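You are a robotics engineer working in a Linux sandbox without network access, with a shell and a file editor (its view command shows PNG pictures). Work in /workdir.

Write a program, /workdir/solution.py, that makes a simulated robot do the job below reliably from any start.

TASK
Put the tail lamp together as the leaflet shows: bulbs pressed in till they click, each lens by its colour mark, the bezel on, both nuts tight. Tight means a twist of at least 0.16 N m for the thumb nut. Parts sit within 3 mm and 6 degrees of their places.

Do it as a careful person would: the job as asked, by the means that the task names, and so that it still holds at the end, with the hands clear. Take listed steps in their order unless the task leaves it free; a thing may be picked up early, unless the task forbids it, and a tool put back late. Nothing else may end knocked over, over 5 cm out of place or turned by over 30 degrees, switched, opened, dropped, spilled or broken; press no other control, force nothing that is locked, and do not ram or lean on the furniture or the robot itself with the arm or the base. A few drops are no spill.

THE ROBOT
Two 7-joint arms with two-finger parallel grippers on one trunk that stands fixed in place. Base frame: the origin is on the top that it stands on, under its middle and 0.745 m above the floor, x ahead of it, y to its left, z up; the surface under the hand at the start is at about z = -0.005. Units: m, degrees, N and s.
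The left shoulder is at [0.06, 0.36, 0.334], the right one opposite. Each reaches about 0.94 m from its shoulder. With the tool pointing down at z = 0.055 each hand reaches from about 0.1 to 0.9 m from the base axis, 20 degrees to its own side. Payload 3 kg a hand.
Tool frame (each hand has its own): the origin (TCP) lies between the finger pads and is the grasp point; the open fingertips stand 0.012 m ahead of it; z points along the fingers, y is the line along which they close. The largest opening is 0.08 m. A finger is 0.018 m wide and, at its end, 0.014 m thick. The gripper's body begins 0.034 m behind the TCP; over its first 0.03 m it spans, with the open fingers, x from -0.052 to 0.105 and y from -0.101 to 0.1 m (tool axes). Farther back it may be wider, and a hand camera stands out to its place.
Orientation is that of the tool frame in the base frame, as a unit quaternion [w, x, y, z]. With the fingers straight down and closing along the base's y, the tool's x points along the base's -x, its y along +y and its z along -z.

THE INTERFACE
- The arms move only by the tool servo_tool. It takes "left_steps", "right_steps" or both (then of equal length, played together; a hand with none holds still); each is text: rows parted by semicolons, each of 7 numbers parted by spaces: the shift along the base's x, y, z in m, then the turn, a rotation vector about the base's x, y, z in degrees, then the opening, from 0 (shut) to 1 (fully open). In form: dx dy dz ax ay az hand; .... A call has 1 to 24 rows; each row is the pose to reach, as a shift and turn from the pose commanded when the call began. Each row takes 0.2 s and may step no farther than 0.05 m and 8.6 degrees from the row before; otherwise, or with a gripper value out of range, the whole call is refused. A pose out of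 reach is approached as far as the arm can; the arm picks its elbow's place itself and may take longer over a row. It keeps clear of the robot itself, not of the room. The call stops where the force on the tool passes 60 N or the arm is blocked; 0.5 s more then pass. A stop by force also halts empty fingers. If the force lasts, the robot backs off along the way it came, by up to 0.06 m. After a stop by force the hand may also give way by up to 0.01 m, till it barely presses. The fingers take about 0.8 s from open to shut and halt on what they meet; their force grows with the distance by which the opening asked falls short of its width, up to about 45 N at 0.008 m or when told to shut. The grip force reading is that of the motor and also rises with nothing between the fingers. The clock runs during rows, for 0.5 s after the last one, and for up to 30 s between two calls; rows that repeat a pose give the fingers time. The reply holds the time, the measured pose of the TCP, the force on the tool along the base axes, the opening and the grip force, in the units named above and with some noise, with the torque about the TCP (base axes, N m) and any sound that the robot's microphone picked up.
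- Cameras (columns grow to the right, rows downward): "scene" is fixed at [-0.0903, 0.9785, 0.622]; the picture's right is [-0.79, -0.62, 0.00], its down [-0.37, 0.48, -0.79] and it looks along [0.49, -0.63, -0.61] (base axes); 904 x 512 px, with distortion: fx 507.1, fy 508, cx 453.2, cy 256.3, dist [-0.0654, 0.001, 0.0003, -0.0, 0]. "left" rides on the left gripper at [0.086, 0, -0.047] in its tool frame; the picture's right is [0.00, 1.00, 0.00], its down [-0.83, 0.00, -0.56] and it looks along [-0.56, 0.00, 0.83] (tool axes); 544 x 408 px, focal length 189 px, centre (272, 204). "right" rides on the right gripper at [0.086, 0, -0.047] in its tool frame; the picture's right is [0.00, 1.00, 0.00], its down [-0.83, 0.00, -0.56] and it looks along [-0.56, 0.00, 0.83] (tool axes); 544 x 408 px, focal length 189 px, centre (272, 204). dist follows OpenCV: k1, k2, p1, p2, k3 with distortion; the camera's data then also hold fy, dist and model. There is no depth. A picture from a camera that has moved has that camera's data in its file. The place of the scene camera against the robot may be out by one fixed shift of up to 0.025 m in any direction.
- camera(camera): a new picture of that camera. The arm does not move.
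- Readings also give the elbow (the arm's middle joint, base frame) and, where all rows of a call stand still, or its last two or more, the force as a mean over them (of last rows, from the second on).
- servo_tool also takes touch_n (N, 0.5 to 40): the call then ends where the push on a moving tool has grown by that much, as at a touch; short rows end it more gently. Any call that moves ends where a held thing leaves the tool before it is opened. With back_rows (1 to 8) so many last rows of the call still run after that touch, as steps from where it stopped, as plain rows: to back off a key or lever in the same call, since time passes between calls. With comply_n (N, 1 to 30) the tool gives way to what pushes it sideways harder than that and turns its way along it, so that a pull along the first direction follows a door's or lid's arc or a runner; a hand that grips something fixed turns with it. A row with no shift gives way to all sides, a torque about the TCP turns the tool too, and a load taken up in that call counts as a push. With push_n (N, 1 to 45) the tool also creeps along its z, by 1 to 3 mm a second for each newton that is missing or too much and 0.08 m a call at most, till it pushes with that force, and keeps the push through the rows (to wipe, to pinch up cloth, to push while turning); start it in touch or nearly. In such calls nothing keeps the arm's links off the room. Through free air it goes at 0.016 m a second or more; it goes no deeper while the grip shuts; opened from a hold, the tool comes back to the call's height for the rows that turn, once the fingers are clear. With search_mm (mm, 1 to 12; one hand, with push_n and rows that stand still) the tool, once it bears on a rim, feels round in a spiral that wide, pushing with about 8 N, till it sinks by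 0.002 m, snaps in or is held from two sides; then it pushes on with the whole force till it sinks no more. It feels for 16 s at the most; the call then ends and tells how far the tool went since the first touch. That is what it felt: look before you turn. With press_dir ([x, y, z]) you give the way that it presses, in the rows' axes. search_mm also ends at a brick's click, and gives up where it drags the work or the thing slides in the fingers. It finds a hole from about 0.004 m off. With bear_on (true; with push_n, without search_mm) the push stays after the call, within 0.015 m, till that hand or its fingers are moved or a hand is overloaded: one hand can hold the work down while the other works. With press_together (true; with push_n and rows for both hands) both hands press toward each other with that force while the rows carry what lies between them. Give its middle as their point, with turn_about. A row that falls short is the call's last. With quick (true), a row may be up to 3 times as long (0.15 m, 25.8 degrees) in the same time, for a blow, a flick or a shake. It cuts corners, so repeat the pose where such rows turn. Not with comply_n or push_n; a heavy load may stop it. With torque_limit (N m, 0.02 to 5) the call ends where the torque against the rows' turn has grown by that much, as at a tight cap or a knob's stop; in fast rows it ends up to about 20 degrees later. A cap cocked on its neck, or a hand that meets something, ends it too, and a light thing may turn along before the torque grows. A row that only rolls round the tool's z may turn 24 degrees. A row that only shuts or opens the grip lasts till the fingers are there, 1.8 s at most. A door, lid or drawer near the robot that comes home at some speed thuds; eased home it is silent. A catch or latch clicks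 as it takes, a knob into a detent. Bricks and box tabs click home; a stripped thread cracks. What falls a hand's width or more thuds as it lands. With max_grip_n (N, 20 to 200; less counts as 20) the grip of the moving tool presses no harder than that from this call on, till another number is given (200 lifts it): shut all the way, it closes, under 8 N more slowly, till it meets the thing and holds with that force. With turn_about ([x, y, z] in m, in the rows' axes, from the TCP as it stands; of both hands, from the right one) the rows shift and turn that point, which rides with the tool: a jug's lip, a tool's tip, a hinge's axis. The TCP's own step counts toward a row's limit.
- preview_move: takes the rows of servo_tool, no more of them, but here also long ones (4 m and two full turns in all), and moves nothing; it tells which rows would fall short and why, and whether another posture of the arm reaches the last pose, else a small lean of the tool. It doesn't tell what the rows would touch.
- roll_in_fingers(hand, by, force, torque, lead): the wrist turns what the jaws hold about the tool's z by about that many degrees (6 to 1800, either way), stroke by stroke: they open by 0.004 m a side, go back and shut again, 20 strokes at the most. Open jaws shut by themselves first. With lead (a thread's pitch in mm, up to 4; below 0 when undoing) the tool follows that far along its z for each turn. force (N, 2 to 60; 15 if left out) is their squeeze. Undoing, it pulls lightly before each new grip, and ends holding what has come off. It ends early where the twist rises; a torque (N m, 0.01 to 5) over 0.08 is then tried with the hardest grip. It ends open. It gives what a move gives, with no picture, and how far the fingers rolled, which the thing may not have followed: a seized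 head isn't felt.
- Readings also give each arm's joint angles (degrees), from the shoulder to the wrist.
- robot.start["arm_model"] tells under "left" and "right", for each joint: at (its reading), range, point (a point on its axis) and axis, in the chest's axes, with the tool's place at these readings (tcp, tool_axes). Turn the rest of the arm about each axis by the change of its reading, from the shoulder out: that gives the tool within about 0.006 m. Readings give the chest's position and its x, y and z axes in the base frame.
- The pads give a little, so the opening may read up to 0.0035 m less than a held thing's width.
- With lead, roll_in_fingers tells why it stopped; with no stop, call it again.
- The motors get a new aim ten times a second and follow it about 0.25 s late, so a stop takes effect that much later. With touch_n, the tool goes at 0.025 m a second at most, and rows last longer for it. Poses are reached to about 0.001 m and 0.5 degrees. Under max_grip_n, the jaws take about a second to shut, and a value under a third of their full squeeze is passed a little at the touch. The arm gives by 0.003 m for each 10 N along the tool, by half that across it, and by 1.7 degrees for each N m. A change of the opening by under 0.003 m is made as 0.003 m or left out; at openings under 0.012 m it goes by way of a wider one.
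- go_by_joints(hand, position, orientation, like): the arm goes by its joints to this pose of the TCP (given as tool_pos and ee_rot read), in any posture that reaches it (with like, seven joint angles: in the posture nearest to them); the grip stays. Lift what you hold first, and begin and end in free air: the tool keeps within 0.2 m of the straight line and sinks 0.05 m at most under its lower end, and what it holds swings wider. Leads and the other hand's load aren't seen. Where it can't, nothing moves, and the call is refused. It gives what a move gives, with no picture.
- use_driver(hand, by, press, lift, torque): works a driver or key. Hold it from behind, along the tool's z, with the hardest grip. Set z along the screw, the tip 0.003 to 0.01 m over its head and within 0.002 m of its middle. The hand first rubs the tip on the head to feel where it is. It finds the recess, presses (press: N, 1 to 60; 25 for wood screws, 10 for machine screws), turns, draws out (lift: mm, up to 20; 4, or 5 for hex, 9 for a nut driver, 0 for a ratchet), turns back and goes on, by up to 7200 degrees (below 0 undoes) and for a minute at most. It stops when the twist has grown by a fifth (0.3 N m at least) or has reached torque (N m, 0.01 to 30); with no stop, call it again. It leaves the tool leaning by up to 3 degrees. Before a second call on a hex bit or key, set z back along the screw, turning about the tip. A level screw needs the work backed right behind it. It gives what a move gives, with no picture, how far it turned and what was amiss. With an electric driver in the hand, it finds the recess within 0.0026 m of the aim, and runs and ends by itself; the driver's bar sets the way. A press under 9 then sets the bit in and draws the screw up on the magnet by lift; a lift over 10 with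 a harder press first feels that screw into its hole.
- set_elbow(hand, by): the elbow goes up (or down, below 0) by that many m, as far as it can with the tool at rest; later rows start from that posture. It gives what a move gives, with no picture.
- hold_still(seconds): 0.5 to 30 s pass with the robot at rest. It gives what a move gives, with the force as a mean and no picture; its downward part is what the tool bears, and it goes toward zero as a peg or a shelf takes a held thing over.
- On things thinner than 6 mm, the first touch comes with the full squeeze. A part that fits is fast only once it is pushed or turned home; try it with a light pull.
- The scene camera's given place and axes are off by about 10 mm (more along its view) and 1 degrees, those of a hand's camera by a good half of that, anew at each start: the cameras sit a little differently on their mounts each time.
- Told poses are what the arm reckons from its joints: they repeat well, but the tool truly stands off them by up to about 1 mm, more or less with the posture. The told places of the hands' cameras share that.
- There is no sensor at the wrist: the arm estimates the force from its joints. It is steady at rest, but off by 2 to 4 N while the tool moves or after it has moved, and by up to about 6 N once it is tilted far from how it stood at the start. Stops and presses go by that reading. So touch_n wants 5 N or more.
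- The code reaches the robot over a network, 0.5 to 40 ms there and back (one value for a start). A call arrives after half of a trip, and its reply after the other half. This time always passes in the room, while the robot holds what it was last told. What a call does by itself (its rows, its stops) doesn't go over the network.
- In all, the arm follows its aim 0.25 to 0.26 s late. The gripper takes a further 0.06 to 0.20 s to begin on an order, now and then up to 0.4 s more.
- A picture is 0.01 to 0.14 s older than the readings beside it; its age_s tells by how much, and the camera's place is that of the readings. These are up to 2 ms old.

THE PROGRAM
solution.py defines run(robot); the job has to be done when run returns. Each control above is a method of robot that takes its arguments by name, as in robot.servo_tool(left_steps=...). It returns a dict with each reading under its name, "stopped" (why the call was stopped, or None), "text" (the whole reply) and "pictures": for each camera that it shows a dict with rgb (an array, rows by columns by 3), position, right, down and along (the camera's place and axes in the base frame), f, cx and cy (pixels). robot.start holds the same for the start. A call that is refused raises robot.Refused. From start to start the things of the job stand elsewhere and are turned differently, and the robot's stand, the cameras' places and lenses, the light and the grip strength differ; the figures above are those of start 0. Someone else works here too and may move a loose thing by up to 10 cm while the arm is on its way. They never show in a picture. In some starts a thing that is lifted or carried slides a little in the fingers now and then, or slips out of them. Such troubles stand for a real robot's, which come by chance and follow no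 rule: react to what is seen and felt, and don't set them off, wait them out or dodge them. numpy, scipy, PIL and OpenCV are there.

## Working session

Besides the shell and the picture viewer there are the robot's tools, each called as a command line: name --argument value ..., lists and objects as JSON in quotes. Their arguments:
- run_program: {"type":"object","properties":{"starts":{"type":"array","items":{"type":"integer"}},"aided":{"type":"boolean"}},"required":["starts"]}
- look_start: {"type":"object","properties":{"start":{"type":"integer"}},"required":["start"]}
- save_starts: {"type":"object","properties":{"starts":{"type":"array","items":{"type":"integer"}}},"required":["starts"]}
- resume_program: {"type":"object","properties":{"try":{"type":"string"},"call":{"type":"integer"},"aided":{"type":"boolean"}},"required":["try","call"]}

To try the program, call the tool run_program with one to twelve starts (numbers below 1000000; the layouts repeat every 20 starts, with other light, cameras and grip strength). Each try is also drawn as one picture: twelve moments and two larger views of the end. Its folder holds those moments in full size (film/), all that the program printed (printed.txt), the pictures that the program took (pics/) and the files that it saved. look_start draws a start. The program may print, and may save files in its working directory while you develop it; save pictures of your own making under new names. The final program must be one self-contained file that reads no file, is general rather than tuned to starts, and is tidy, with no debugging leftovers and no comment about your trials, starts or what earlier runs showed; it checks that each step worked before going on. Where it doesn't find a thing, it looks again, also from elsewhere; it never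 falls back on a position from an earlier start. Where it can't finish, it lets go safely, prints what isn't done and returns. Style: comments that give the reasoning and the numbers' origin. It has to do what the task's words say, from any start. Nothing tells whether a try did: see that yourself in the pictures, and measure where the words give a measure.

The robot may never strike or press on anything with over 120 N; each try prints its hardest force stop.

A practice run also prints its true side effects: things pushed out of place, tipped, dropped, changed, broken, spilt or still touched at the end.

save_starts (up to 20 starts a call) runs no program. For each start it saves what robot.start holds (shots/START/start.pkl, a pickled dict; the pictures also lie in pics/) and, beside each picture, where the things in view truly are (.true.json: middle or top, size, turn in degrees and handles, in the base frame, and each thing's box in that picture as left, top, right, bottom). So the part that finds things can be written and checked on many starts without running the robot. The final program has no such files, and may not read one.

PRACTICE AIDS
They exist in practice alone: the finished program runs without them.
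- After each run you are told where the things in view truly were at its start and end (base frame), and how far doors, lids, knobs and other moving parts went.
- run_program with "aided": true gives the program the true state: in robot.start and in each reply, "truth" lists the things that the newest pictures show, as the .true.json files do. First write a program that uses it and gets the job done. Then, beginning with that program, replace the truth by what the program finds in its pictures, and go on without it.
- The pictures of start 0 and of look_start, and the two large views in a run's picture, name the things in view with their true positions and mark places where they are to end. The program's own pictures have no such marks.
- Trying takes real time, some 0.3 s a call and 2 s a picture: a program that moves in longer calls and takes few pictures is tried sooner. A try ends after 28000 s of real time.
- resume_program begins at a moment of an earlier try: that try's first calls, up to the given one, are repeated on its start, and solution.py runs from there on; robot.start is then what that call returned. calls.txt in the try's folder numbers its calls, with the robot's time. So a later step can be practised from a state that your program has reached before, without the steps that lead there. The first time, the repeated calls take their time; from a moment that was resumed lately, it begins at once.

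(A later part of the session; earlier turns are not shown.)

```bash
cd /workdir && cat src/c_view.py src/d_calib.py src/e_find.py
```

```text
# ---------------------------------------------------------------- pictures

def sample(image, uv):
    """Interpolated pixel values at uv (any shape that ends in 2)."""
    flat = np.clip(uv.reshape(-1, 2), -1000, 2000).astype(np.float32)
    count = len(flat)
    flat = np.resize(flat, (count // 1024 + 1, 1024, 2))
    values = cv2.remap(image, flat, None, cv2.INTER_LINEAR, borderMode=cv2.BORDER_REPLICATE)
    return values.reshape(-1, *image.shape[2:])[:count].reshape(uv.shape[:-1] + image.shape[2:])


def is_mat(rgb):
    red, green, blue = np.moveaxis(rgb, -1, 0)
    return (green > 1.12 * red + 2) & (green > 0.93 * blue)


class View:
    """A hand camera's picture with the camera's and the tool's pose."""

    def __init__(self, picture, tool, gap, correction, cast):
        self.rgb = cv2.GaussianBlur(np.float32(picture["rgb"] / cast), (0, 0), 0.7)
        self.told = Pose(picture["position"], np.c_[picture["right"], picture["down"], picture["along"]])
        self.focal = picture["f"]
        # The told centre counts from the picture's corner, indices from a pixel's middle.
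        self.centre = np.array([picture["cx"], picture["cy"]]) - 0.5
        self.tool, self.gap = tool, gap
        self.correct(correction)

    def correct(self, correction):
        """Place the camera, and mask the picture's border and the hand itself."""
        self.camera = self.told * correction
        self.clear = np.zeros(self.rgb.shape[:2], np.uint8)
        self.clear[3:-3, 3:-3] = 1
        self.hide([self.tool((finger + Y * self.gap / 2) * [1, side, 1]) for side in (-1, 1) for finger in FINGER])
        self.clear[int(self.project(self.tool(PALM_EDGE))[1]):] = 0

    def hide(self, convex_pieces):
        for points in convex_pieces:
            ahead = points[self.camera.local(points)[:, 2] > 0.01]
            if len(ahead):
                outline = cv2.convexHull(np.int32(self.project(ahead).round()))
                cv2.fillConvexPoly(self.clear, outline, 0)
                cv2.polylines(self.clear, [outline], True, 0, 3)

    def without(self, things):
        """The same view with these things masked."""
        view = copy.copy(self)
        view.clear = self.clear.copy()
        view.hide([thing.pose(solid) for thing in things for solid in thing.kind.solids])
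        return view

    def project(self, points):
        local = self.camera.local(points)
        return local[..., :2] / np.maximum(local[..., 2:], 0.005) * self.focal + self.centre

    def shows(self, uv):
        return sample(self.clear, uv) > 0

    def on_level(self, uv, z):
        """Where the rays through these pixels meet the height z."""
        rays = np.c_[(uv - self.centre) / self.focal, np.ones(len(uv))] @ self.camera.R.T
        return self.camera.p + rays * ((z - self.camera.p[2]) / np.minimum(rays[:, 2:], -1e-3))

    def trace(self, pose, edge):
        """The rows of an edge that are in sight, with their pixels and their normals in the picture."""
        uv = self.project(pose(edge[:, :3]))
        along = unit(self.project(pose(edge[:, :3] + 1e-4 * edge[:, 3:])) - uv)
        seen = self.shows(uv)
        return edge[seen], uv[seen], along[seen, ::-1] * [1, -1]


def colour_steps(image, uv, normals, reach):
    """Along each pixel's normal, every half pixel: the contrast of a step in colour there, and its exact offset."""
    steps = np.arange(-reach - 1, reach + 1.1, 0.5)
    lines = uv[:, None] + steps[:, None] * normals[:, None]
    along = normals[:, None, ::-1] * [1, -1]
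    colours = sample(image, np.stack([lines - along, lines, lines + along])).mean(0)
    change = colours[:, 2:] - colours[:, :-2]
    # A change of hue counts threefold: shadows hardly make one.
    grey = change.mean(2, keepdims=True)
    slope = np.linalg.norm(grey + 3 * (change - grey), axis=2) / (colours.mean((1, 2))[:, None] + 40)
    before, middle, after = slope[:, :-2], slope[:, 1:-1], slope[:, 2:]
    to_crest = 0.25 * (after - before) / np.maximum(2 * middle - before - after, 1e-9)
    return middle * ((middle >= before) & (middle > after)), steps[2:-2] + np.clip(to_crest, -0.25, 0.25)


def clarity(contrast):
    """From 0 for the pictures' grain to 1 for a plain edge."""
    return np.clip(contrast / 0.08 - 0.25, 0, 1)


def find_edges(image, uv, normals, reach):
    """For each pixel: how far along its normal the nearest clear step in colour lies, and its clarity."""
    contrasts, offsets = colour_steps(image, uv, normals, reach)
    best = np.arange(len(uv)), np.argmax(contrasts * np.exp(-(offsets / reach) ** 2), 1)
    return offsets[best], clarity(contrasts[best])


def visible_edges(kind, pose, view):
    """The shape's outlines as this view has them, and its further edges, less what it hides itself."""
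    edges = [kind.edges]
    for piece in kind.pieces:
        uv = np.float32(view.project(pose(piece)))
        hull = cv2.convexHull(uv, returnPoints=False).ravel()
        loop = np.r_[hull, hull[0]]
        sides = np.diff(uv[loop], axis=0)
        outward = unit(sides)[:, ::-1] * [1, -1]
        limits = (uv[hull] * outward).sum(1) + 1
        edges[1:] = [edge[(view.project(pose(edge[:, :3])) @ outward.T > limits).any(1)] for edge in edges[1:]]
        run = np.r_[0, np.cumsum(np.linalg.norm(sides, axis=1))]
        stations = np.linspace(0, run[-1], int(np.clip(4 * np.sqrt(run[-1]), 12, 150)), endpoint=False)
        before, at, after = (np.transpose([np.interp((stations + ahead) % run[-1], run, c) for c in piece[loop].T])
                             for ahead in (-0.5, 0, 0.5))
        edges.append(np.c_[at, unit(after - before)])
    return np.vstack(edges)


def probe(kind, pose, views, play, measure, reach):
    """Measure across the shape's edges in all views. First comes how far each part of the play moves each edge."""
    found = []
    for view in views:
        edge, uv, normals = view.trace(pose, visible_edges(kind, pose, view))
        if len(edge) > 5:
            slopes = [100 * ((view.project(pose.moved(nudge)(edge[:, :3])) - uv) * normals).sum(1)
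                      for nudge in np.diag(play) / 100]
            found.append((np.transpose(slopes), *measure(view.rgb, uv, normals, reach)))
    return [np.concatenate(column) for column in zip(*found)] or (np.zeros((1, 6)), np.zeros(1), np.zeros(1))


SCATTER = np.random.default_rng(0).normal(size=(400, 6)) * np.linspace(0, 1, 400)[:, None] ** 0.25


def fit(kind, pose, views, play, reach=8):
    """Pull a shape onto the edges in the views; play says by how much each part of a twist may be off.

    Returns the pose and the share of the shape's edges that the pictures bear out.
    """
    first, step = pose, np.zeros(6)
    # A search over the whole play comes first, or the shape may lock on to a neighbouring edge.
    slopes, contrasts, _ = probe(kind, pose, views, play, colour_steps, reach)
    if not slopes.any():
        return pose, 0.0
    rewards = np.pad(ndimage.gaussian_filter1d(clarity(contrasts), 2, mode="constant"), ((0, 0), (1, 1)))
    for spread in (0.8, 0.3, 0.1):
        trials = step + spread * SCATTER
        cells = np.int32(np.clip(2 * (trials @ slopes.T + reach) + 1.5, 0, 4 * reach + 2))
        step = trials[np.argmax(rewards[np.arange(len(slopes)), cells].mean(1) - 0.002 * (trials ** 2).sum(1))]
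    for reach in (2, 1.5, 1.5):
        pose = pose.moved(step * play)
        slopes, offsets, strengths = probe(kind, pose, views, play, find_edges, reach)
        used, step = first.twist_to(pose) / play, np.zeros(6)
        for tolerance in (2, 1, 1):
            weights = strengths / (1 + ((offsets - slopes @ step) / tolerance) ** 2) ** 2
            step = np.linalg.solve(slopes.T * weights @ slopes + np.eye(6), slopes.T * weights @ offsets - used)
    return pose.moved(step * play), np.mean(strengths * np.exp(-(offsets - slopes @ step) ** 2))


# ---------------------------------------------------------------- calibration

GRID = 0.05  # the cutting mat's squares


def colour_cast(views):
    """The camera's tint, read off the palest things in sight: the leaflet, the fingers."""
    pixels = np.vstack([view.rgb[::3, ::3].reshape(-1, 3) for view in views])
    pixels = pixels[pixels.max(1) < 245]
    palest = pixels[pixels.min(1) >= np.percentile(pixels.min(1), 93)]
    return np.median(palest / palest.mean(1, keepdims=True), 0)


def grid_pixels(view):
    """Pixels on the middle of the mat's pale lines, and the heading of the line at each."""
    mat = cv2.erode(is_mat(cv2.blur(view.rgb, (5, 5))) & view.clear, np.ones((9, 9)))
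    grey = np.log(view.rgb.mean(2) + 10)
    du, dv, duu, duv, dvv = (ndimage.gaussian_filter(grey, 1.5, order)
                             for order in ((0, 1), (1, 0), (0, 2), (1, 1), (2, 0)))
    bend = np.maximum(np.hypot((duu - dvv) / 2, duv) - (duu + dvv) / 2, 1e-9)
    angle = np.arctan2(2 * duv, duu - dvv) / 2
    to_crest = (dv * np.cos(angle) - du * np.sin(angle)) / bend
    found = np.nonzero(mat & (bend > 0.003) & (abs(to_crest) < 0.5))
    along = np.c_[np.cos(angle[found]), np.sin(angle[found])]
    uv = np.transpose(found[::-1]) + along[:, ::-1] * [-1, 1] * to_crest[found][:, None]
    places = view.on_level(uv, 0)
    near = flat_distance(places, view.camera.p) < 0.35
    return uv[near], heading((view.on_level(uv + along, 0) - places)[near].T)


def calibrate(views):
    """From views with the hand open: how the camera truly sits on its mount, and the table's height.

    The finger pads fix its place against the tool; the mat's grid fixes its tilt and the height.
    """
    mounts = [view.tool.inverse() * view.told for view in views]
    mount = mounts[0].moved(np.mean([mounts[0].twist_to(other) for other in mounts], 0))
    # In the mean picture the fingers stay sharp while the room behind them fades.
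    hand = copy.copy(views[0])
    hand.rgb, hand.camera, hand.clear = np.mean([view.rgb for view in views], 0), mount, np.ones_like(hand.clear)
    _, _, normals = hand.trace(Pose(), PAD_EDGES)
    shifts = np.mgrid[-16:17, -16:17, -20:21:2].reshape(3, -1).T / 1000
    uv = hand.project(PAD_EDGES[:, :3] - (shifts @ mount.R.T)[:, None])
    grey = np.log(hand.rgb.mean(2) + 10)
    steps = sample(grey, uv + 1.5 * normals) - sample(grey, uv - 1.5 * normals)
    best = np.argmax(np.sqrt(abs(steps.reshape(len(uv), -1, 8).mean(2))).sum(1))
    pad_pixels = uv[best] + normals * find_edges(hand.rgb, uv[best], normals, 3)[0][:, None]

    lines = [grid_pixels(view) for view in views]
    grid_yaw = np.angle(sum(np.exp(4j * np.radians(headings)).sum() for _, headings in lines), deg=True) / 4
    families = {quarter: [uv[abs(wrap(2 * (headings - grid_yaw - quarter))) < 20] for uv, headings in lines]
                for quarter in (0, 90)}

    def misfit(values):  # in pixels
        correction, (table, yaw, roll) = Pose().moved(values[:6]), values[6:]
        hand.camera = Pose(R=turn(UP, roll)) * mount * correction  # the last joint's reading is a little off
        errors = [2 * ((hand.project(PAD_EDGES[:, :3]) - pad_pixels) * normals).sum(1)] * 20  # they count most
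        for view in views:
            view.camera = view.told * correction
        for quarter, family in families.items():
            places = np.vstack([view.on_level(pixels, table) for view, pixels in zip(views, family)])
            phases = np.exp(2j * np.pi / GRID * places @ turn(UP, yaw + quarter) @ Y)
            errors.append(np.angle(phases * phases.sum().conj()) * GRID / (2 * np.pi) * hand.focal / hand.told.p[2])
        return np.concatenate(errors)

    values = np.r_[shifts[best], 0, 0, 0, -0.005, grid_yaw, 0]
    for tolerance in (2, 0.3):
        values = least_squares(misfit, values, loss="cauchy", f_scale=tolerance, x_scale="jac", max_nfev=25).x
    if np.median(abs(misfit(values))) > 0.8:
        raise Setback("the camera could not be calibrated")
    return Pose().moved(values[:6]), values[6]


# ---------------------------------------------------------------- finding things

CELL = 0.002
# The part of the table that the left hand can work on, as a map.
MAP = np.dstack(np.mgrid[0:0.72:CELL, -0.42:0.9:CELL])


def from_above(view, z, cells=MAP):
    """The view as a map of whatever lies at height z, and how steeply it sees each cell."""
    uv = view.project(np.dstack([cells, np.full(cells.shape[:2], z)]))
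    steepness = np.cos(np.arctan2(flat_distance(cells, view.camera.p), view.camera.p[2] - z))
    return sample(view.rgb, uv), np.float32(steepness * view.shows(uv))


def likely_places(kind, views, table, count):
    """Where, and turned how, the map looks most like the kind does from above."""
    maps, steepness = zip(*(from_above(view, table + kind.rests[0][1] + kind.inside[0, 2] + 0.002) for view in views))
    weights = np.array(steepness) ** 10 + 1e-9
    likeness = cv2.GaussianBlur(np.float32(np.average(kind.likeness(np.array(maps)), 0, weights)), (0, 0), 1)
    half = int(np.linalg.norm(kind.outside, axis=1).max() / CELL) + 2
    scores, yaws = np.zeros((2, *likeness.shape), np.float32)
    for yaw in kind.yaws:
        stencil = np.zeros((2 * half + 1, 2 * half + 1), np.float32)
        for points, sign in ((kind.inside, 1), (kind.outside, -1)):
            np.add.at(stencil, tuple(np.int32((turn(UP, yaw) @ points.T)[:2] / CELL + half + 0.5)), sign / len(points))
        score = cv2.filter2D(likeness, -1, stencil) * (np.max(steepness, 0) > 0.6)
        scores, yaws = np.maximum(score, scores), np.where(score > scores, yaw, yaws)
    peaks = np.nonzero((scores == ndimage.maximum_filter(scores, 15)) & (scores > 0.12))
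    return [(MAP[peaks][i], yaws[peaks][i], scores[peaks][i]) for i in np.argsort(-scores[peaks])[:count]]


def best_views(views, point, count=3):
    showing = [view for view in views if view.shows(view.project(point))]
    return sorted(showing, key=lambda view: np.linalg.norm(view.camera.p - point))[:count]


def play(across, up, tilt, yaw):
    return np.array([across, across, up, tilt, tilt, yaw])


def with_base_found(bulb, views, within):
    """Turn a lying bulb so that its base covers the bright, yellowish streak beside the ball.

    The base mirrors the tray at its outline, so edges tell little about it.
    """
    poses = [bulb.turned(yaw) for yaw in sorted(range(-within, within, 3), key=abs)]
    points = np.array([[(0, y, -z) for z in (16, 19, 22, 25)] for y in (-11, 11, -5, -2.5, 0, 2.5, 5)]) / 1000
    streak = 0
    for view in views:
        uv = view.project(np.array([pose(points) for pose in poses]))
        logs = np.log(sample(view.rgb, uv) + 15)
        tone = 4 * logs[..., 0] - 3 * logs[..., 2]
        rays = unit(np.array([pose(points[4]) for pose in poses]) - view.camera.p)
        past_ball = np.linalg.norm(np.cross(rays, bulb.p - view.camera.p), axis=-1) > 0.0135
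        streak = streak + (tone[:, 2:].mean(1) - tone[:, :2].mean(1)) * past_ball * view.shows(uv[:, 4])
    return poses[np.argmax(streak.mean(1) + streak.min(1))]


def stands_out(kind, pose, views):
    """The share of its surroundings that a thing at this pose beats in its own colour."""
    shares = []
    for view in views:
        rim = visible_edges(kind, pose, view)[len(kind.edges):, :3]
        outside = rim + 0.005 * unit(rim) if kind.is_round else kind.outside
        pixels = (view.project(pose(points)) for points in (kind.inside, outside))
        within, beside = (kind.likeness(sample(view.rgb, uv))[view.shows(uv)] for uv in pixels)
        if len(within) and len(beside):
            shares.append(np.mean(np.percentile(within, 30) > beside + 0.15))
    return np.mean(sorted(shares)[-2:]) if shares else 0.0


def refit(kind, pose, views, slack):
    """Fit a thing that is about at this pose; tell how well the views bear it out (0 to 1)."""
    pose, support = fit(kind.outline, pose, views, slack)
    return pose, support * stands_out(kind, pose, views)


def pose_at(kind, place, yaw, views, ground):
    """The way of lying at this place that the views bear out best, and how well."""
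    trials = []
    for rank, (tilt, height) in enumerate(kind.rests):
        point = np.r_[place, ground + height]
        near = best_views(views, point)
        for way in range(0, 360, 45) if tilt % 180 and kind is not BULB else [yaw]:
            pose, score = refit(kind, Pose(point, turn(UP, way) @ turn(Y, tilt)), near,
                                play(0.004, 0.003, 0.3, 20 if kind.is_round else 2))
            trials.append((score - 0.02 * rank - 15 * max(abs(pose.p[2] - point[2]) - 0.002, 0), pose, point, near))
    score, pose, point, near = max(trials, key=lambda trial: trial[0])
    if abs(pose.p[2] - point[2]) < 0.003:  # the ground tells its height better than distant views do
        pose = fit(kind.outline, pose.at_height(point[2]), near, play(0.002, 0.0001, 0.1, 1))[0]
    if kind is BULB and near and pose.axis[2] < 0.9:
        pose = with_base_found(pose, near, 180)
    # A glimpse between the masks proves little: together the views have to show the whole thing.
    in_sight = sum(view.shows(view.project(pose(kind.outside))).mean() for view in near)
    return pose, score * min(in_sight, 1) ** 2
```

```bash
cd /workdir && cat src/g_bench.py dev/hook.py dev/lg.sh dev/sm.py dev/tr.py dev/t1.py dev/build.sh
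```

```text
# ---------------------------------------------------------------- what is known of the table

# How many there are of each part; the large come first, so that no detail of theirs is taken for a small one.
PARTS = {**dict.fromkeys(LENSES, 1), BEZEL: 1, NUT: 2, BULB: 3}
CREDIBLE = 0.42  # the least share of a shape that pictures have to bear out; clutter gives up to about 0.4


@dataclass(eq=False)
class Thing:
    kind: Kind
    pose: Pose

    def carried_by(self, frame):
        return Thing(self.kind, frame * self.pose)

    @property
    def points(self):
        return self.pose(np.vstack(self.kind.solids + [self.kind.edges[:, :3]]))

    @property
    def top(self):
        return self.points[:, 2].max()

    @property
    def tilt(self):
        return angle_between(self.pose.axis, UP)


class Bench:
    """The table's height and the things on it, as last seen."""

    def __init__(self, table):
        self.table = table
        self.leaflet = self.body = None
        self.views, self.lens_order, self.trays, self.rings, self.loose = [], [], [], [], []
        self.mounted = []  # their poses count from the body

    def update(self, views, held=None):
        """Find everything anew in views of the whole table."""
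        self.leaflet = self.best_match(LEAFLET, views)
        # The leaflet shows pictures of all the parts, which must not be taken for them.
        self.views = [view.without([self.leaflet]) for view in views]
        self.trays = [self.best_match(kind, self.views) for kind in TRAYS]
        self.find_body()
        self.loose = []
        for kind, count in PARTS.items():
            missing = count - sum(thing.kind is kind for thing in (*self.mounted, held) if thing)
            self.loose += self.sightings(kind)[:missing] if missing else []
        # A standing bulb hides its ring.
        self.rings = self.sightings(RING) + [Thing(RING, thing.pose.at_height(self.trays[0].top))
                                             for thing in self.loose if thing.kind is BULB and thing.tilt < 45]

    def best_match(self, kind, views):
        fits = []
        for place, yaw, score in likely_places(kind, views, self.table, 3):
            pose = Pose([*place, self.table], turn(UP, yaw))
            pose, support = fit(kind, pose, best_views(views, pose.p), play(0.004, 0.0005, 0.1, 2))
            fits.append((pose, score * support))
        if not fits:
            raise Setback(f"the {kind.name} is not to be seen")
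        return Thing(kind, max(fits, key=lambda found: found[1])[0])

    def ground(self, place):
        on_tray = any((abs(tray.pose.local([*place[:2], 0])) < tray.kind.inside.max(0))[:2].all() for tray in self.trays)
        return self.table + TRAY_FLOOR * on_tray

    def lamp(self, pose=None):
        """The body and the parts on it."""
        return [thing.carried_by(pose or self.body) for thing in (Thing(BODY, Pose()), *self.mounted)]

    def obstacles(self, but=None):
        things = [self.leaflet, *self.trays, *self.rings, *self.loose, *([] if but and but.kind is BODY else self.lamp())]
        return np.vstack([thing.points for thing in things if thing is not but])

    def fit_body(self, pose, views, slacks=(1, 0.2)):
        for slack in slacks:
            bare = [view.without(self.lamp(pose)[1:]) for view in best_views(views, pose.p) or views]
            pose, support = fit(BODY, pose, bare, play(0.003, 0.0001, 0.02, 1.5) * slack)
        return pose, support

    def mark_colours(self, pose):
        """For each colour mark, how much it is like each lens. From behind, the body's ridge hides the marks."""
        marks = []
        for mark in pose(MARKS):
            colours = [sample(view.rgb, view.project(mark + circle(0.002, 0))).mean(0)
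                       for view in best_views(self.views, mark, 6) if pose.local(view.camera.p)[1] < 0.5 * view.camera.p[2]]
            marks.append(np.median(colours, 0) if colours else np.zeros(3))
        return np.transpose([kind.likeness(np.array(marks)) for kind in LENSES])

    def find_body(self):
        """Its shape is the same from both ends; the colour marks, along one side, tell which is which."""
        fits = [self.fit_body(Pose([*place, self.table], turn(UP, yaw)), self.views)
                for place, yaw, _ in likely_places(BODY, self.views, self.table, 3)]
        pose, support = max(fits, key=lambda found: found[1], default=(None, 0))
        if support < CREDIBLE:
            raise Setback("the lamp body is not to be seen")
        ways = pose, pose * Pose(R=turn(UP, 180))
        if self.body:
            self.body = max(ways, key=lambda way: way.R[:, 0] @ self.body.R[:, 0])
            return
        readings = [(np.trace(colours[:, order]), way, [LENSES[i] for i in order])
                    for way, colours in zip(ways, map(self.mark_colours, ways))
                    for order in itertools.permutations(range(3))]
        print('marks', np.round([r[0] for r in readings], 2), 'support', round(support, 2))  # dbg
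        _, self.body, self.lens_order = max(readings, key=lambda reading: reading[0])

    def follow_body(self, view, slacks=(1, 0.2)):
        pose, support = self.fit_body(self.body, [view], slacks)
        print('  body', round(support, 2), (self.body.twist_to(pose) * [1e3, 1e3, 1e3, 1, 1, 1]).round(1))  # dbg
        if support < CREDIBLE:
            raise Setback("the lamp body is not where it was")
        self.body = pose

    def sightings(self, kind):
        """Things of this kind in the views, the surest first, apart from where something else is known to be."""
        taken = np.vstack([self.body(np.outer(SOCKETS + STUDS, X))] + [
            thing.pose(thing.kind.inside) for thing in self.loose + self.lamp()[1:]])
        found = [pose_at(kind, place, yaw, self.views, self.ground(place))
                 for place, yaw, _ in likely_places(kind, self.views, self.table, 16 if kind.width < 0.03 else 6)
                 if flat_distance(taken, place).min() > 0.01 and flat_distance(COLUMN, place) > 0.14]
        found.sort(key=lambda sighting: -sighting[1])
        print('  sight', kind.name, [(round(float(s), 2), p.p.round(4).tolist(), round(angle_between(p.axis, UP))) for p, s in found if s > 0.3])  # dbg
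        return [Thing(kind, pose) for pose, score in found if score > CREDIBLE]

    def follow(self, thing, view):
        """Place a loose thing anew. One view does not tell its height, so that is kept."""
        pose, support = fit(thing.kind.outline, thing.pose, [view], play(0.004, 0.0002, 0.2, 2))
        print('  follow', round(support, 2), (thing.pose.twist_to(pose)[:3] * 1e3).round(1))  # dbg
        if support < CREDIBLE:
            raise Setback(f"the {thing.kind.name} is not where it was")
        thing.pose = with_base_found(pose, [view], 12) if thing.kind is BULB and thing.tilt > 45 else pose

    def near_seat(self, seat, views):
        """The part that the views show on its seat or within a few mm of it, if any."""
        part = seat.carried_by(self.body)
        taller = [thing for thing in self.lamp()[1:] if thing.top > part.top - 0.001]
        views = [view.without(taller) for view in best_views(views, part.pose.p)]
        # With its height kept, a part that sits too high shows in a single view as shifted.
        pose, score = refit(part.kind, part.pose, views, play(0.002, 0.003 if len(views) > 1 else 0.0003, 1, 1))
        print('  filled', round(score, 2), round(stands_out(part.kind, pose, views), 2), ((self.body.local(pose.p) - seat.pose.p) * 1e3).round(1), round(angle_between(pose.axis, UP), 1))  # dbg
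        truth(part)  # dbg
        return Thing(part.kind, pose) if score > CREDIBLE else None

    def sits_on(self, part, seat, high=0.003):
        """Whether a part was seen, and within the task's 3 mm and 6 degrees of its place."""
        if not part:
            return False
        off = self.body.local(part.pose.p) - seat.pose.p
        return np.hypot(*off[:2]) < 0.003 and off[2] < high and part.tilt < 6

    def open_spot(self, column):
        """A place on or between the trays, well away from all things and in easy reach from this column."""
        spots = MAP[::5, ::5].reshape(-1, 2)
        spots = spots[Delaunay(np.vstack([tray.points[:, :2] for tray in self.trays])).find_simplex(spots) >= 0]
        spots = np.c_[spots, np.full(len(spots), self.table)]
        spots = spots[(self.leaflet.pose.local(spots)[:, 0] < -HAND_RADIUS) & (flat_distance(spots, column) > FOLD_RADIUS)]
        room = cKDTree(self.obstacles()[:, :2]).query(spots[:, :2])[0]
        print('  spot', room.max())  # dbg
        return spots[np.argmax(np.minimum(room, 0.06) - 0.02 * flat_distance(spots, column))]

    def roomy_place(self):
        """The nearest pose of the body at which the hand clears the column and the leaflet at all seats."""
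        others = np.vstack([thing.points for thing in (self.leaflet, *self.trays, *self.loose)])
        twists = np.mgrid[-12:13, -12:13, 0:1, 0:1, 0:1, -15:16].reshape(6, -1).T * [0.01, 0.01, 0, 0, 0, 5]
        for twist in twists[np.argsort(np.linalg.norm(twists * [1, 1, 0, 0, 0, 0.0016], axis=1))]:
            seats = self.body.moved(twist)(np.outer(SOCKETS + STUDS, X))
            # The column is 0.11 in radius; at the palm's height the leaflet has leant back by 0.03 at least.
            room = min(flat_distance(seats, COLUMN).min() - 0.11, 0.03 - self.leaflet.pose.local(seats)[:, 0].max())
            if room < HAND_RADIUS + 0.005 * twist.any():
                continue
            way = [self.body.moved(share * twist) for share in (0.3, 0.6, 1) if twist.any()]
            if not any((abs(pose.local(others)) < [0.133, 0.053, 0.05]).all(1).any() for pose in way):  # 5 mm all round
                return self.body.moved(twist)
        raise Setback("there is no room to work on the lamp body")


# ---- dev hooks
import sys,pickle,time
np.set_printoptions(suppress=True,precision=4,linewidth=200)
SHOTS=[]; TRUTH={}
class Spy:
    def __init__(s,robot): s._r=robot; s.start=robot.start; s.Refused=robot.Refused; s.n=0; s.last=robot.start; s.log=open('log.txt','w',buffering=1); s.f=open('shots.pk','wb'); s.k=0
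    def __getattr__(s,name):
        def call(**kw):
            h=kw.get('hand') or ('right' if 'right_steps' in kw else 'left'); s.n+=1
            short={k:(v if not k.endswith('steps') else '%dx[%s]'%(v.count(';')+1,' '.join('%g'%round(float(a),4 if i<3 else 2) for i,a in enumerate(v.split(';')[-1].split())))) for k,v in kw.items() if k not in('orientation','hand')}
            short=' '.join(f"{k[:6]}={np.round(v,3).tolist() if isinstance(v,list) else v}" for k,v in short.items())
            try: r=getattr(s._r,name)(**kw)
            except s.Refused as e: print(f'#{s.n} REFUSED',name,short,e,file=s.log); raise
            if name=='camera':
                c=kw['camera']; pic=dict(r['pictures'][c]); q=s.last[c+'_ee_rot']
                pic.update(pose=(np.array(s.last[c+'_tool_pos']),Rotation.from_quat([*q[1:],q[0]]).as_matrix()),gap=s.last[c+'_finger_gap'],truth=r.get('truth'),h=c,tag=f'#{s.n}')
                pic['rgb']=cv2.imencode('.png',pic['rgb'],[16,1])[1]; pickle.dump(pic,s.f); s.f.flush(); TRUTH['now']=r.get('truth')
                print(f'#{s.n} shot {s.k}',file=s.log); s.k+=1
            else:
                s.last=r
                if name!='hold_still' or r.get('heard'):
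                    extra=[l for l in r['text'].split('\n') if not l.startswith(('left_','right_','chest','time_s','truth','stopped','left joints allow','right joints allow'))]
                    print(f"#{s.n} t{r['time_s']} {name[:5]} {h[0]} {short} -> {r[h+'_tool_pos']} F{r[h+'_wrist_force']} Tz{r[h+'_torque'][2]} g{r[h+'_finger_gap']}/{r[h+'_finger_force']} q{np.round(r[h+'_joint angles']).astype(int).tolist()}".replace(', ',' '),(r['stopped'] or '')[:60],' '.join(extra)[:260],file=s.log)
            return r
        return call
_run=run
def run(robot):
    spy=Spy(robot); out=sys.stdout; sys.stdout=spy.log; t=time.process_time()
    try: _run(spy)
    finally: sys.stdout=out; print('calls',spy.n,'shots',spy.k,'cpu',round(time.process_time()-t))
def truth(thing):
    T=[t for t in TRUTH.get('now') or [] if thing.kind.name in t['name']]
    if T:
        c=thing.pose({BULB:[0,0,-.008],BODY:[0,0,.019]}.get(thing.kind,[0,0,0])); t=min(T,key=lambda t:np.linalg.norm(t['centre']-c))
        print('    truth',t['name'],t['centre'],'err',((c-t['centre'])*1e3).round(1),'tilt',t['tilt'],round(thing.tilt,1),'yaw',t['yaw'],round(heading(thing.pose.R[:,0]),1))
#!/bin/bash
# lg.sh RUN from to : compact log
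awk -v a=$2 -v b=$3 '/^#/{n=substr($1,2)+0} n>=a&&n<=b' /workdir/runs/$1/log.txt | sed -e 's/ like=\[[^]]*\]//' -e 's/ positi=\[[^]]*\]//' -e 's/left_s=\|right_=//' -e 's/ t[0-9.]* / /' -e 's/stopped in row/STOP/' -e 's/ (left hand): the force on the tool//' -e 's/servo //' | cut -c1-${4:-200}
import sys,glob,re
# one line per attempt
for d in sorted(glob.glob('/workdir/runs/'+sys.argv[1])):
    print('---',d.split('/')[-1]); out=''
    for l in open(d+'/log.txt'):
        l=l.rstrip(); w=l.split()
        nums=lambda s:[float(x) for x in re.findall(r'-?\d+\.?\d*',s)]
        if l.startswith('=='): print(out) if out else 0; out=w[1][:5]+':'
        elif l.startswith('  grasp'): out+=f" g{w[1]}{'M' if w[3]=='True' else ''} r{nums(l)[2]:.2f}"
        elif l.startswith('  held'): n=nums(l); out+=f" h{n[0]*100:.0f}"+(f"{n[1:]}" if n[0]<.6 or abs(n[1])>2.5 or abs(n[3]-5.5)>3.5 or 5<abs(n[4])<50 or abs(n[5])>5 else '')
        elif l.startswith('  body') and float(w[1])<.55: out+=' b'+w[1]
        elif l.startswith('  follow') and float(w[1])<.6: out+=' fo'+w[1]
        elif l.startswith('  short'): n=nums(l)[-3:]; out+=f" SEARCH{n}" if 'search' in l else f" s{n[0]}"
        elif l.startswith('  click'): out+=' click'+w[2]
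        elif l.startswith('  stops'): out+=w[1].replace('0','.')
        elif l.startswith('  filled'): n=nums(l); out+=f" F{n[0]*100:.0f}/{(n[2]**2+n[3]**2+n[4]**2)**.5:.1f}"
        elif l.startswith('Setback'): out+=f' !{call}'+l[8:70]
        elif l.startswith(('Not f','The tail')): out+='\n'+l
        elif l.startswith('#'):
            call=w[0]
            if 'heard' in l and 'snap' not in l: out+=f' [{call} '+l.split('heard:')[1][:20]+']'
            if 'left the tool' in l or 'held thing' in l: out+=f' [{call} LEFT TOOL]'
            if 'out of reach' in l or 'fell short' in l: out+=f' [{call} reach]'
    print(out)
exec(open('dev/lib.py').read())
for r in sorted(glob.glob('runs/'+sys.argv[1])):
    S=shots(r); last=None; print(r[5:],end=': ')
    for i,s in enumerate(S):
        for t in s['truth'] or []:
            if sys.argv[2] in t['name']:
                now=np.r_[np.array(t['centre'])*1e3,t['yaw']]
                if last is None or abs(now-last).max()>float(sys.argv[3]): last=now; print(s['tag'],np.int32(now.round()).tolist(),end=' ')
    print()
MODE,SEED,N,DZ='base',3,120,-.0105
def _run(robot):
    arm=Arm(robot,'left',dict(robot.start)); arm.opening=.062; home=arm.pose
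    rng=np.random.default_rng(SEED)
    def lens():
        robot.camera(camera='left'); return min([t for t in TRUTH['now'] if 'lens' in t['name']],key=lambda t:flat_distance(t['centre'],arm.pose.p))
    t=lens()
    for k in range(N):
        off=rng.normal(size=3)*[.7,.7,0]; th=rng.uniform(-10,10)
        yaw=heading(home.R[:,1]); yaw+=wrap(12*(t['yaw']-th-yaw))/12
        arm.reach(pointing_down(np.r_[t['centre'][:2],home.p[2]+DZ+k*1e-4]+off/1e3,yaw-90))
        if MODE=='slow':
            for g in (.0475,.0435): arm.grip(g,20)
        arm.grip(0,20 if MODE!='base' else 30); g=arm.gap
        arm.grip(.062); t=lens(); y=arm.pose.local(t['centre'])[1]*1e3
        print('  probe',k,off.round(1),round(th),g,round(y,1),round(arm.pose.p[2]*1e3-26.4,1))
        if abs(y)>4: break
#!/bin/bash
# dev build: sources + hooks
cd /workdir; cat src/*.py dev/hook.py $@ > solution.py; python dev/names.py solution.py
```

```bash
cd /workdir && python dev/sm.py '040*' | grep -E "^---|thumb|Not f|The tail" | cut -c1-420; grep -n "passed" runs/040*/log.txt | cut -c1-330
```

```text
--- 040_start11
thumb: g6.6 r0.69 h79[-0.1, -0.1, 9.5, -0.2, 0.1] h79[-0.3, -0.0, 9.8, -0.4, 0.1] s5.61............1.....1......12.1.12.12.1.1.1.12.1.12 !#713 the nut did not come tight.
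thumb: F80/0.91.12.1.12.1.1.1..1.1.12.1.123.12.1.123.12.1.123.12 !#958 the nut did not come tight.
thumb: F76/0.81234 F0/0.5 F80/0.9
thumb: g-5.5 r0.18 h81[0.4, -0.3, 18.6, -0.3, -0.0] h82[0.1, -0.4, 18.8, -0.3, -0.0] s5.8...1.1.................1..1.12.1.12.12.1.1.1.1..1. !#1292 the nut did not come tight.
thumb: F85/0.61.1.123.1.12.123.1234 F81/0.4
The tail lamp is assembled.
--- 040_start12
thumb: g6.6 r0.60 h79 h74 s6.1.....................1234 F81/0.2
thumb: g6.6 r0.16 !#585 something is in the way to the thumb nut.
thumb: F0/4.2 g6.6 r0.16 !#628 something is in the way to the thumb nut.
thumb: F0/5.7 g6.6 r0.16 !#672 something is in the way to the thumb nut.
thumb: F0/5.5 g6.6 r0.16 !#716 something is in the way to the thumb nut.
thumb: F0/0.6 g6.6 r0.16 !#760 something is in the way to the thumb nut.
Not fitted: 1 thumb nut.
--- 040_start14
thumb: g6.6 r0.62 [#496 LEFT TOOL] !#496 the thumb nut has slipped out of the fingers.
thumb: F0/6.7 g6.6 r0.63 h86 h84[0.0, 0.1, 9.1, -0.5, -0.2] s5.7.........1.............1.1.1.12.12.1.1.1234 F77/0.3
thumb: g-2.3 r0.23 h78[-0.2, 0.0, 14.1, -0.2, 0.1] h88[0.1, -0.0, 14.4, -0.5, 0.1] s5.41...........1...1......1..1.1.12.1.1.12.1234 F82/0.1
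The tail lamp is assembled.
--- 040_start15
thumb: g6.6 r0.52 h80 h90 s6.1.1.......1..............1234 F79/0.2
thumb: g-2.2 r0.18 h78[-0.3, 0.1, 14.9, -0.3, 0.1] h81[-0.6, 0.2, 14.7, -0.5, 0.1] s5.3.....................1.1.1234 F72/0.5
The tail lamp is assembled.
--- 040_start16
thumb: g6.6 r0.59 h84 h82 s6.2......................1.1.1.1.12.1.1.12.1.1.1.123. !#617 the nut did not come tight.
thumb: F87/0.61..12.12..1.12.12.1.1.1.1.1.1..1.1.1.1234 F80/0.3
thumb: g6.5 r0.30 h85 h85 s5.6.........1............1..1.1..1...1..1..1.1.1..1.1 !#1049 the nut did not come tight.
thumb: F85/1.2...1..1.1.1...12..1.12.1.12.1.12.1..1.1..1.1.1.1.1 !#1295 the nut did not come tight.
thumb: F87/0.41.1.12.123.1.1.123.1.1.1.123.12.1.1.1.1.1.1.12.1.1 !#1541 the nut did not come tight.
thumb: F83/1.512.123.1.1.12.12.12.1.1.1234 F80/0.6
The tail lamp is assembled.
--- 040_start17
thumb: g6.6 r0.55 h86 h84 s6.2.....................1.1234 F86/0.3
thumb: g5.0 r0.20 h84 h88 s6.7......................12.1234 F81/0.1
The tail lamp is assembled.
--- 040_start18
thumb: g6.6 r0.59 h78 h77 s5.9......................1.1.1..1.1.1.1.1.1.1.1.1.1.1 !#704 the nut did not come tight.
thumb: F83/0.41.1.1.1.1.1.1.1.1.1.12.12.1.1.1.1.12.1.1.1.1.1.12. !#934 the nut did not come tight.
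thumb: F81/0.51.1.1.1.1.12.1.1.1.1.1.1.1.1.1.1.1.1234 F77/0.3
thumb: g6.5 r0.27 h72 h79 s4.7......................1.1.1.1.1.1.1.1.1.1..1.1.1.1 !#1360 the nut did not come tight.
thumb: F83/1.11.1.1.1.12.1.1.1.1.1.1.1.1.12.1.1.1.1.1.1.1.1.1.12 !#1605 the nut did not come tight.
thumb: F80/1.21.1.1.1.1.1.1.1.1.1.12.1.1.1.1.1.123.1.1.1.1.1.1.1 !#1850 the nut did not come tight.
thumb: F79/0.91.1.1.1.1.1.1234 F76/0.6
The tail lamp is assembled.
--- 040_start19
thumb: g6.6 r0.29 fo0.03 !#379 the thumb nut is not where it was.
thumb: F0/5.7 g6.6 r0.35 h76 h76 s5.7............1.1..........1234 F78/0.2
thumb: !#554 no thumb nut is to be seen.
thumb: F0/5.3 g6.6 r0.67 h73 h78 s4.9...........1..1...1..1.....1234 F74/0.2
The tail lamp is assembled.
runs/040_start15/log.txt:52:#46 t71.0 servo l left_s=1x[0 0 0 0 0 0 0.9] max_gr=200 -> [0.3185 0.3149 0.0138] F[0.0 0.0 1.4] Tz-0.13 g0.0718/0.1 q[8 23 17 154 124 -8 7] stopped in row 1 (left hand): the force on the tool passed i stops so far: 1, the hardest at 60 N
runs/040_start18/log.txt:52:#46 t73.1 servo l left_s=1x[0 0 0 0 0 0 0.9] max_gr=200 -> [0.3236 0.2213 0.0122] F[-0.6 0.0 -0.6] Tz0.13 g0.0719/0.0 q[38 27 -21 144 -136 -14 -96] stopped in row 1 (left hand): the force on the tool passed i stops so far: 1, the hardest at 60 N
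```

```bash
cd /workdir && dev/lg.sh 040_start18 575 625 230 | grep -v stops\ ; echo; dev/lg.sh 040_start18 36 48 230
```

```text
#36 l 1x[0 0 0 0 0 0 0.98] max_gr=200 -> [0.3129 0.2229 0.1122] F[-0.6 0.2 -1.6] Tz0.0 g0.08/0.0 q[72 14 -50 146 -156 -27 -67]  
#37 l 21x[0 0 -0.0627 0 0 0 0.98] touch_=6 -> [0.3129 0.223 0.0489] F[-1.0 0.2 0.2] Tz0.07 g0.08/0.1 q[51 22 -32 147 -140 -18 -86]  
#39 shot 7
  follow 0.76 [-0.2  0.1 -0.2]
    truth lamp body [0.312, 0.223, 0.011] err [ 0.8  0.3 -0.7] tilt 0 0.1 yaw 112.0 112.2
#40 l 1x[-0.0002 0.0001 0 0 0 0 0.98] -> [0.3129 0.223 0.0491] F[-0.9 0.2 0.2] Tz0.08 g0.08/0.1 q[51 22 -33 147 -140 -18 -86]  
#41 l 13x[0 0 -0.0363 0 0 0 0.98] touch_=6 -> [0.313 0.2232 0.0122] F[0.7 1.3 0.0] Tz0.1 g0.08/0.2 q[37 26 -20 147 -134 -12 -94]  
#42 l 1x[0 0 0 0 0 0 0] max_gr=30 -> [0.3129 0.2232 0.0122] F[0.6 1.1 0.2] Tz0.13 g0.0619/28.1 q[37 26 -20 147 -134 -12 -94]  
#43 l 3x[0 0 0.01 0 0 0 0] -> [0.3137 0.223 0.0241] F[1.5 0.6 -16.2] Tz0.02 g0.0619/28.8 q[42 25 -24 147 -135 -14 -92]  
#44 l 2x[0.0102 -0.0004 0.0006 0.05 0.05 -4.87 0] -> [0.323 0.2227 0.0243] F[-0.2 1.0 -17.8] Tz0.03 g0.0619/28.5 q[42 26 -24 145 -138 -15 -94]  
#45 l 4x[0 0 -0.0099 0 0 0 0] -> [0.3227 0.222 0.0144] F[0.2 1.7 -16.0] Tz0.02 g0.0619/28.3 q[39 27 -21 144 -136 -14 -95]  
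#46 l 1x[0 0 0 0 0 0 0.9] max_gr=200 -> [0.3236 0.2213 0.0122] F[-0.6 0.0 -0.6] Tz0.13 g0.0719/0.0 q[38 27 -21 144 -136 -14 -96] STOP 1 passed i stops so far: 1, the hardest at 60 N
#47 l 6x[0 0 0.1006 0 0 0 0.9] -> [0.3228 0.2217 0.1128] F[-0.3 1.4 -1.6] Tz-0.05 g0.0719/0.0 q[68 15 -48 144 -156 -28 -72]  stops so far: 1, the hardest at 60 N
```

```bash
cd /workdir && dev/lg.sh 040_start18 555 625 250 | grep -v "^  stops" | sed -e 's/ q\[[^]]*\]//' -e 's/stops so far.*//' | cut -c1-190
```

```text
#555 l 1x[0 0 0 0 0 0 0.38] max_gr=200 -> [0.3553 0.1192 0.0374] F[-0.5 1.0 -0.4] Tz0.08 g0.031/0.1  
#556 l 12x[0 0 0 0 0 96 0.38] -> [0.3555 0.1187 0.0375] F[-0.4 -0.1 -0.1] Tz0.04 g0.031/0.1  
#557 l 1x[0 0 0 0 0 0 0] max_gr=35 -> [0.3555 0.1189 0.0375] F[-0.4 0.9 -1.4] Tz0.03 g0.0228/32.6  
#558 l 12x[0 0 -0.0003 -0 -0 -96 0] torque=0.25 -> [0.3551 0.1189 0.0372] F[-0.3 0.4 -1.4] Tz0.1 g0.0228/32.6  
#559 l 1x[0 0 0 0 0 0 0.38] max_gr=200 -> [0.3551 0.1189 0.0371] F[-0.6 0.6 -1.5] Tz0.14 g0.0308/0.1  
#560 l 12x[0 0 0 0 0 96 0.38] -> [0.3556 0.119 0.0366] F[0.1 0.3 -1.4] Tz0.05 g0.0308/0.1  
#561 l 1x[0 0 0 0 0 0 0] max_gr=35 -> [0.3555 0.1189 0.0375] F[-0.1 0.5 -2.2] Tz-0.04 g0.0226/33.1  
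#562 l 12x[0 0 -0.0003 -0 -0 -96 0] torque=0.25 -> [0.3552 0.1188 0.0372] F[-1.0 1.4 -0.3] Tz0.05 g0.0224/32.6  
#563 l 1x[0 0 0 0 0 0 0.38] max_gr=200 -> [0.3552 0.1188 0.0371] F[-1.0 0.7 -0.9] Tz0.09 g0.0304/0.1  
#564 l 12x[0 0 0 0 0 96 0.38] -> [0.3554 0.1185 0.0363] F[-1.6 0.5 -1.6] Tz0.14 g0.0304/0.1  
#565 l 1x[0 0 0 0 0 0 0] max_gr=35 -> [0.3556 0.1188 0.0363] F[-0.6 1.1 -2.5] Tz0.14 g0.0226/32.0  
#566 l 12x[0 0 -0.0003 -0 -0 -96 0] torque=0.25 -> [0.3551 0.1186 0.036] F[-1.0 -0.2 0.3] Tz0.11 g0.0224/31.9  
#567 l 1x[0 0 0 0 0 0 0.38] max_gr=200 -> [0.3551 0.1186 0.036] F[-1.0 -0.6 -0.6] Tz0.11 g0.0304/0.0  
#568 l 12x[0 0 0 0 0 96 0.38] -> [0.3554 0.1191 0.0362] F[0.5 -0.6 -1.0] Tz0.06 g0.0304/0.0  
#569 l 1x[0 0 0 0 0 0 0] max_gr=35 -> [0.3553 0.119 0.0362] F[0.8 -0.4 -0.8] Tz0.07 g0.0228/33.3  
#570 l 12x[0 0 -0.0003 -0 -0 -96 0] torque=0.25 -> [0.3553 0.1191 0.0359] F[0.6 0.2 -1.3] Tz0.04 g0.0227/33.0  
#571 l 1x[0 0 0 0 0 0 0.38] max_gr=200 -> [0.3554 0.1191 0.0359] F[0.7 -0.2 -2.1] Tz0.08 g0.0307/0.0  
#572 l 12x[0 0 0 0 0 96 0.38] -> [0.3549 0.1182 0.0359] F[0.0 0.1 -0.7] Tz0.23 g0.0307/0.1  
#573 l 1x[0 0 0 0 0 0 0] max_gr=35 -> [0.3559 0.1185 0.036] F[-0.8 -0.2 -0.8] Tz0.17 g0.0229/32.0  
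#574 l 12x[0 0 -0.0003 -0 -0 -96 0] torque=0.25 -> [0.3551 0.1184 0.0357] F[-1.9 2.1 1.2] Tz0.07 g0.0229/32.3  
#575 l 1x[0 0 0 0 0 0 0.38] max_gr=200 -> [0.3551 0.1183 0.0357] F[-1.0 0.9 0.5] Tz0.09 g0.031/0.0  
#576 l 12x[0 0 0 0 0 96 0.38] -> [0.3553 0.1187 0.0357] F[0.3 -0.7 -1.7] Tz0.12 g0.031/0.1  
#577 l 1x[0 0 0 0 0 0 0] max_gr=35 -> [0.3553 0.1187 0.0357] F[0.7 -0.3 -1.8] Tz0.13 g0.0228/32.6  
#578 l 12x[0 0 -0.0003 -0 -0 -96 0] torque=0.25 -> [0.3553 0.1188 0.0354] F[0.8 0.7 -1.7] Tz0.22 g0.0228/32.5  
#579 l 1x[0 0 0 0 0 0 0.38] max_gr=200 -> [0.3553 0.1187 0.0353] F[0.7 0.2 -1.7] Tz0.23 g0.0308/0.0  
#580 l 12x[0 0 0 0 0 96 0.38] -> [0.3552 0.1194 0.0353] F[-0.8 0.2 -1.2] Tz0.08 g0.0308/0.0  
#581 l 1x[0 0 0 0 0 0 0] max_gr=35 -> [0.3554 0.1183 0.0353] F[-0.2 0.1 -1.6] Tz0.07 g0.0224/33.0  
#582 l 12x[0 0 -0.0003 -0 -0 -96 0] torque=0.25 -> [0.3548 0.1182 0.0351] F[-1.6 -0.9 -2.0] Tz0.1 g0.0224/32.3  
#583 l 1x[0 0 0 0 0 0 0.38] max_gr=200 -> [0.3555 0.1188 0.0349] F[0.2 0.3 -1.6] Tz0.12 g0.0304/0.1  
#584 l 12x[0 0 0 0 0 96 0.38] -> [0.355 0.1187 0.0349] F[0.2 0.6 -0.8] Tz0.01 g0.0304/0.0  
#585 l 1x[0 0 0 0 0 0 0] max_gr=35 -> [0.355 0.1186 0.0349] F[0.2 0.2 -0.8] Tz0.0 g0.0226/32.2  
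#586 l 12x[0 0 -0.0003 -0 -0 -96 0] torque=0.25 -> [0.355 0.1187 0.0346] F[0.1 1.2 -1.6] Tz0.0 g0.0224/32.2  
#587 l 1x[0 0 0 0 0 0 0.38] max_gr=200 -> [0.3548 0.1188 0.0348] F[0.3 1.1 -1.9] Tz0.01 g0.0304/0.0  
#588 l 12x[0 0 0 0 0 96 0.38] -> [0.355 0.1192 0.0353] F[-0.9 0.3 -0.8] Tz0.09 g0.0304/0.0  
#589 l 1x[0 0 0 0 0 0 0] max_gr=35 -> [0.355 0.119 0.0352] F[-0.8 0.0 -0.3] Tz0.12 g0.0227/33.0  
#590 l 12x[0 0 -0.0003 -0 -0 -96 0] torque=0.25 -> [0.3551 0.1191 0.035] F[0.1 0.7 -0.7] Tz-0.02 g0.0226/31.9  
#591 l 1x[0 0 0 0 0 0 0.38] max_gr=200 -> [0.3551 0.119 0.035] F[0.5 -0.3 -1.1] Tz0.04 g0.0305/0.0  
#592 l 12x[0 0 0 0 0 96 0.38] -> [0.3551 0.1184 0.0346] F[-1.4 0.2 -0.3] Tz0.03 g0.0305/0.1  
#593 l 1x[0 0 0 0 0 0 0] max_gr=35 -> [0.3556 0.1185 0.0344] F[-0.6 0.8 -0.2] Tz0.08 g0.0228/31.8  
#594 l 12x[0 0 0 -0 -0 -96 0] torque=0.25 -> [0.3555 0.1183 0.0344] F[-1.1 0.4 -0.7] Tz0.03 g0.0226/30.0 STOP 3 (left hand): the torque grew by the amount  
#595 l 1x[0 0 0 0 0 0 0.38] max_gr=200 -> [0.3556 0.1183 0.0344] F[-0.5 0.1 -0.9] Tz0.13 g0.0304/0.0  
#596 l 4x[-0.0002 0.0005 0.0005 -0 -0 -24.76 0.38] -> [0.355 0.1194 0.0353] F[0.6 0.9 -1.5] Tz0.04 g0.0304/0.2  
#597 l 1x[0 0 0 0 0 0 0] max_gr=35 -> [0.3551 0.1194 0.0352] F[0.1 0.6 -0.6] Tz0.0 g0.0226/33.0  
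#598 l 3x[0 0 0 0 0 -10 0] torque=0.25 -> [0.3551 0.1187 0.035] F[0.5 0.0 -1.4] Tz0.23 g0.0224/31.5  
#599 l 1x[0 0 0 0 0 0 0.38] max_gr=200 -> [0.3552 0.1187 0.035] F[1.0 0.3 -1.2] Tz0.03 g0.0304/0.0  
#600 l 7x[0 0 0 0 -0 53 0.38] -> [0.3553 0.1191 0.0349] F[-1.3 -0.8 -0.7] Tz0.17 g0.0304/0.0  
#601 l 1x[0 0 0 0 0 0 0] max_gr=35 -> [0.3554 0.1189 0.0349] F[-0.3 -0.2 -1.2] Tz0.2 g0.0227/32.5  
#602 l 13x[0 0 0 0 -0 -96 0] torque=0.25 -> [0.3553 0.1189 0.0348] F[0.9 -0.9 -0.3] Tz0.19 g0.0226/32.1 STOP 6 (left hand): the torque grew by the amount  
#603 l 1x[0 0 0 0 0 0 0.38] max_gr=200 -> [0.3553 0.1189 0.0347] F[-0.3 -0.5 -0.4] Tz0.11 g0.0305/0.1  
#604 l 2x[0 -0.0001 0.0001 0.16 0.03 -11.63 0.38] -> [0.3552 0.1188 0.0347] F[-1.1 0.6 -0.9] Tz0.11 g0.0305/0.0  
#605 l 1x[0 0 0 0 0 0 0] max_gr=35 -> [0.3553 0.1188 0.0346] F[-0.6 0.8 -1.0] Tz0.14 g0.0229/33.0  
#606 l 3x[0 0 0 0 -0 -10 0] torque=0.25 -> [0.3553 0.1187 0.0347] F[0.0 -0.8 -1.0] Tz0.0 g0.0226/31.0  
#607 l 1x[0 0 0 0 0 0 0.38] max_gr=200 -> [0.3552 0.1187 0.0346] F[0.0 -1.1 -1.2] Tz0.07 g0.0305/0.0  
#608 l 7x[0 0 0 0 0 53 0.38] -> [0.3552 0.1185 0.0346] F[1.0 0.6 -1.4] Tz0.12 g0.0305/0.1  
#609 l 1x[0 0 0 0 0 0 0] max_gr=35 -> [0.3554 0.1188 0.0345] F[0.8 -0.1 -1.2] Tz0.1 g0.0224/33.0  
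#610 l 13x[0 0 0 0 0 -96 0] torque=0.25 -> [0.3554 0.1188 0.0345] F[-0.3 0.4 -2.7] Tz0.12 g0.0226/33.0 STOP 2 (left hand): the torque grew by the amount  
#611 l 1x[0 0 0 0 0 0 0.38] max_gr=200 -> [0.3557 0.1187 0.0346] F[-1.6 0.1 -2.8] Tz0.04 g0.0305/0.1  
#612 l 6x[-0.0001 0 0.0004 -0 -0 -41.56 0.38] -> [0.3551 0.1187 0.0353] F[0.2 -0.8 -1.5] Tz0.09 g0.0305/0.0  
#613 l 1x[0 0 0 0 0 0 0] max_gr=35 -> [0.3553 0.1187 0.0353] F[0.3 -0.6 -1.5] Tz0.12 g0.023/32.5  
#614 l 3x[0 0 0 -0 0 -10 0] torque=0.25 -> [0.3552 0.1187 0.0353] F[-0.7 0.3 0.0] Tz0.17 g0.0226/30.5  
#615 l 1x[0 0 0 0 0 0 0.38] max_gr=200 -> [0.3552 0.1187 0.0353] F[-0.3 0.2 -0.3] Tz0.2 g0.0306/0.2  
#616 l 7x[0 0 0 0 -0 53 0.38] -> [0.3552 0.1187 0.0351] F[-0.1 1.1 -0.7] Tz0.13 g0.0306/0.0  
#617 l 1x[0 0 0 0 0 0 0] max_gr=35 -> [0.3553 0.1188 0.0351] F[0.0 1.3 -0.9] Tz0.41 g0.0224/33.0  
#618 l 13x[0 0 0 -0 -0 -96 0] torque=0.25 -> [0.3553 0.1191 0.0351] F[-1.1 0.5 -1.1] Tz0.3 g0.0227/34.6  
#619 l 1x[0 0 0 0 0 0 0.38] max_gr=200 -> [0.3553 0.1191 0.0351] F[-0.5 0.0 -1.3] Tz0.09 g0.0307/0.0  
#620 l 12x[0 0 0 0 0 96 0.38] -> [0.3555 0.1184 0.0348] F[0.3 1.0 -0.7] Tz0.09 g0.0307/0.0  
#621 l 1x[0 0 0 0 0 0 0] max_gr=35 -> [0.3556 0.1186 0.0347] F[0.0 -0.1 0.5] Tz0.03 g0.0224/33.2  
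#622 l 12x[0 0 0 -0 -0 -96 0] torque=0.25 -> [0.3557 0.1185 0.0347] F[-1.3 -0.6 -0.3] Tz0.07 g0.0226/33.4 STOP 2 (left hand): the torque grew by the amount  
#623 l 1x[0 0 0 0 0 0 0.38] max_gr=200 -> [0.3558 0.1185 0.0347] F[-0.1 -0.2 -1.5] Tz0.02 g0.0305/0.0  
#624 l 6x[-0.0004 0.0003 0.0002 0.29 0.23 -40.39 0.38] -> [0.3554 0.1191 0.0351] F[-0.9 0.1 -1.7] Tz0.07 g0.0305/0.0  
#625 l 1x[0 0 0 0 0 0 0] max_gr=35 -> [0.3552 0.119 0.035] F[-1.5 0.0 -0.7] Tz0.0 g0.0229/33.1  
```

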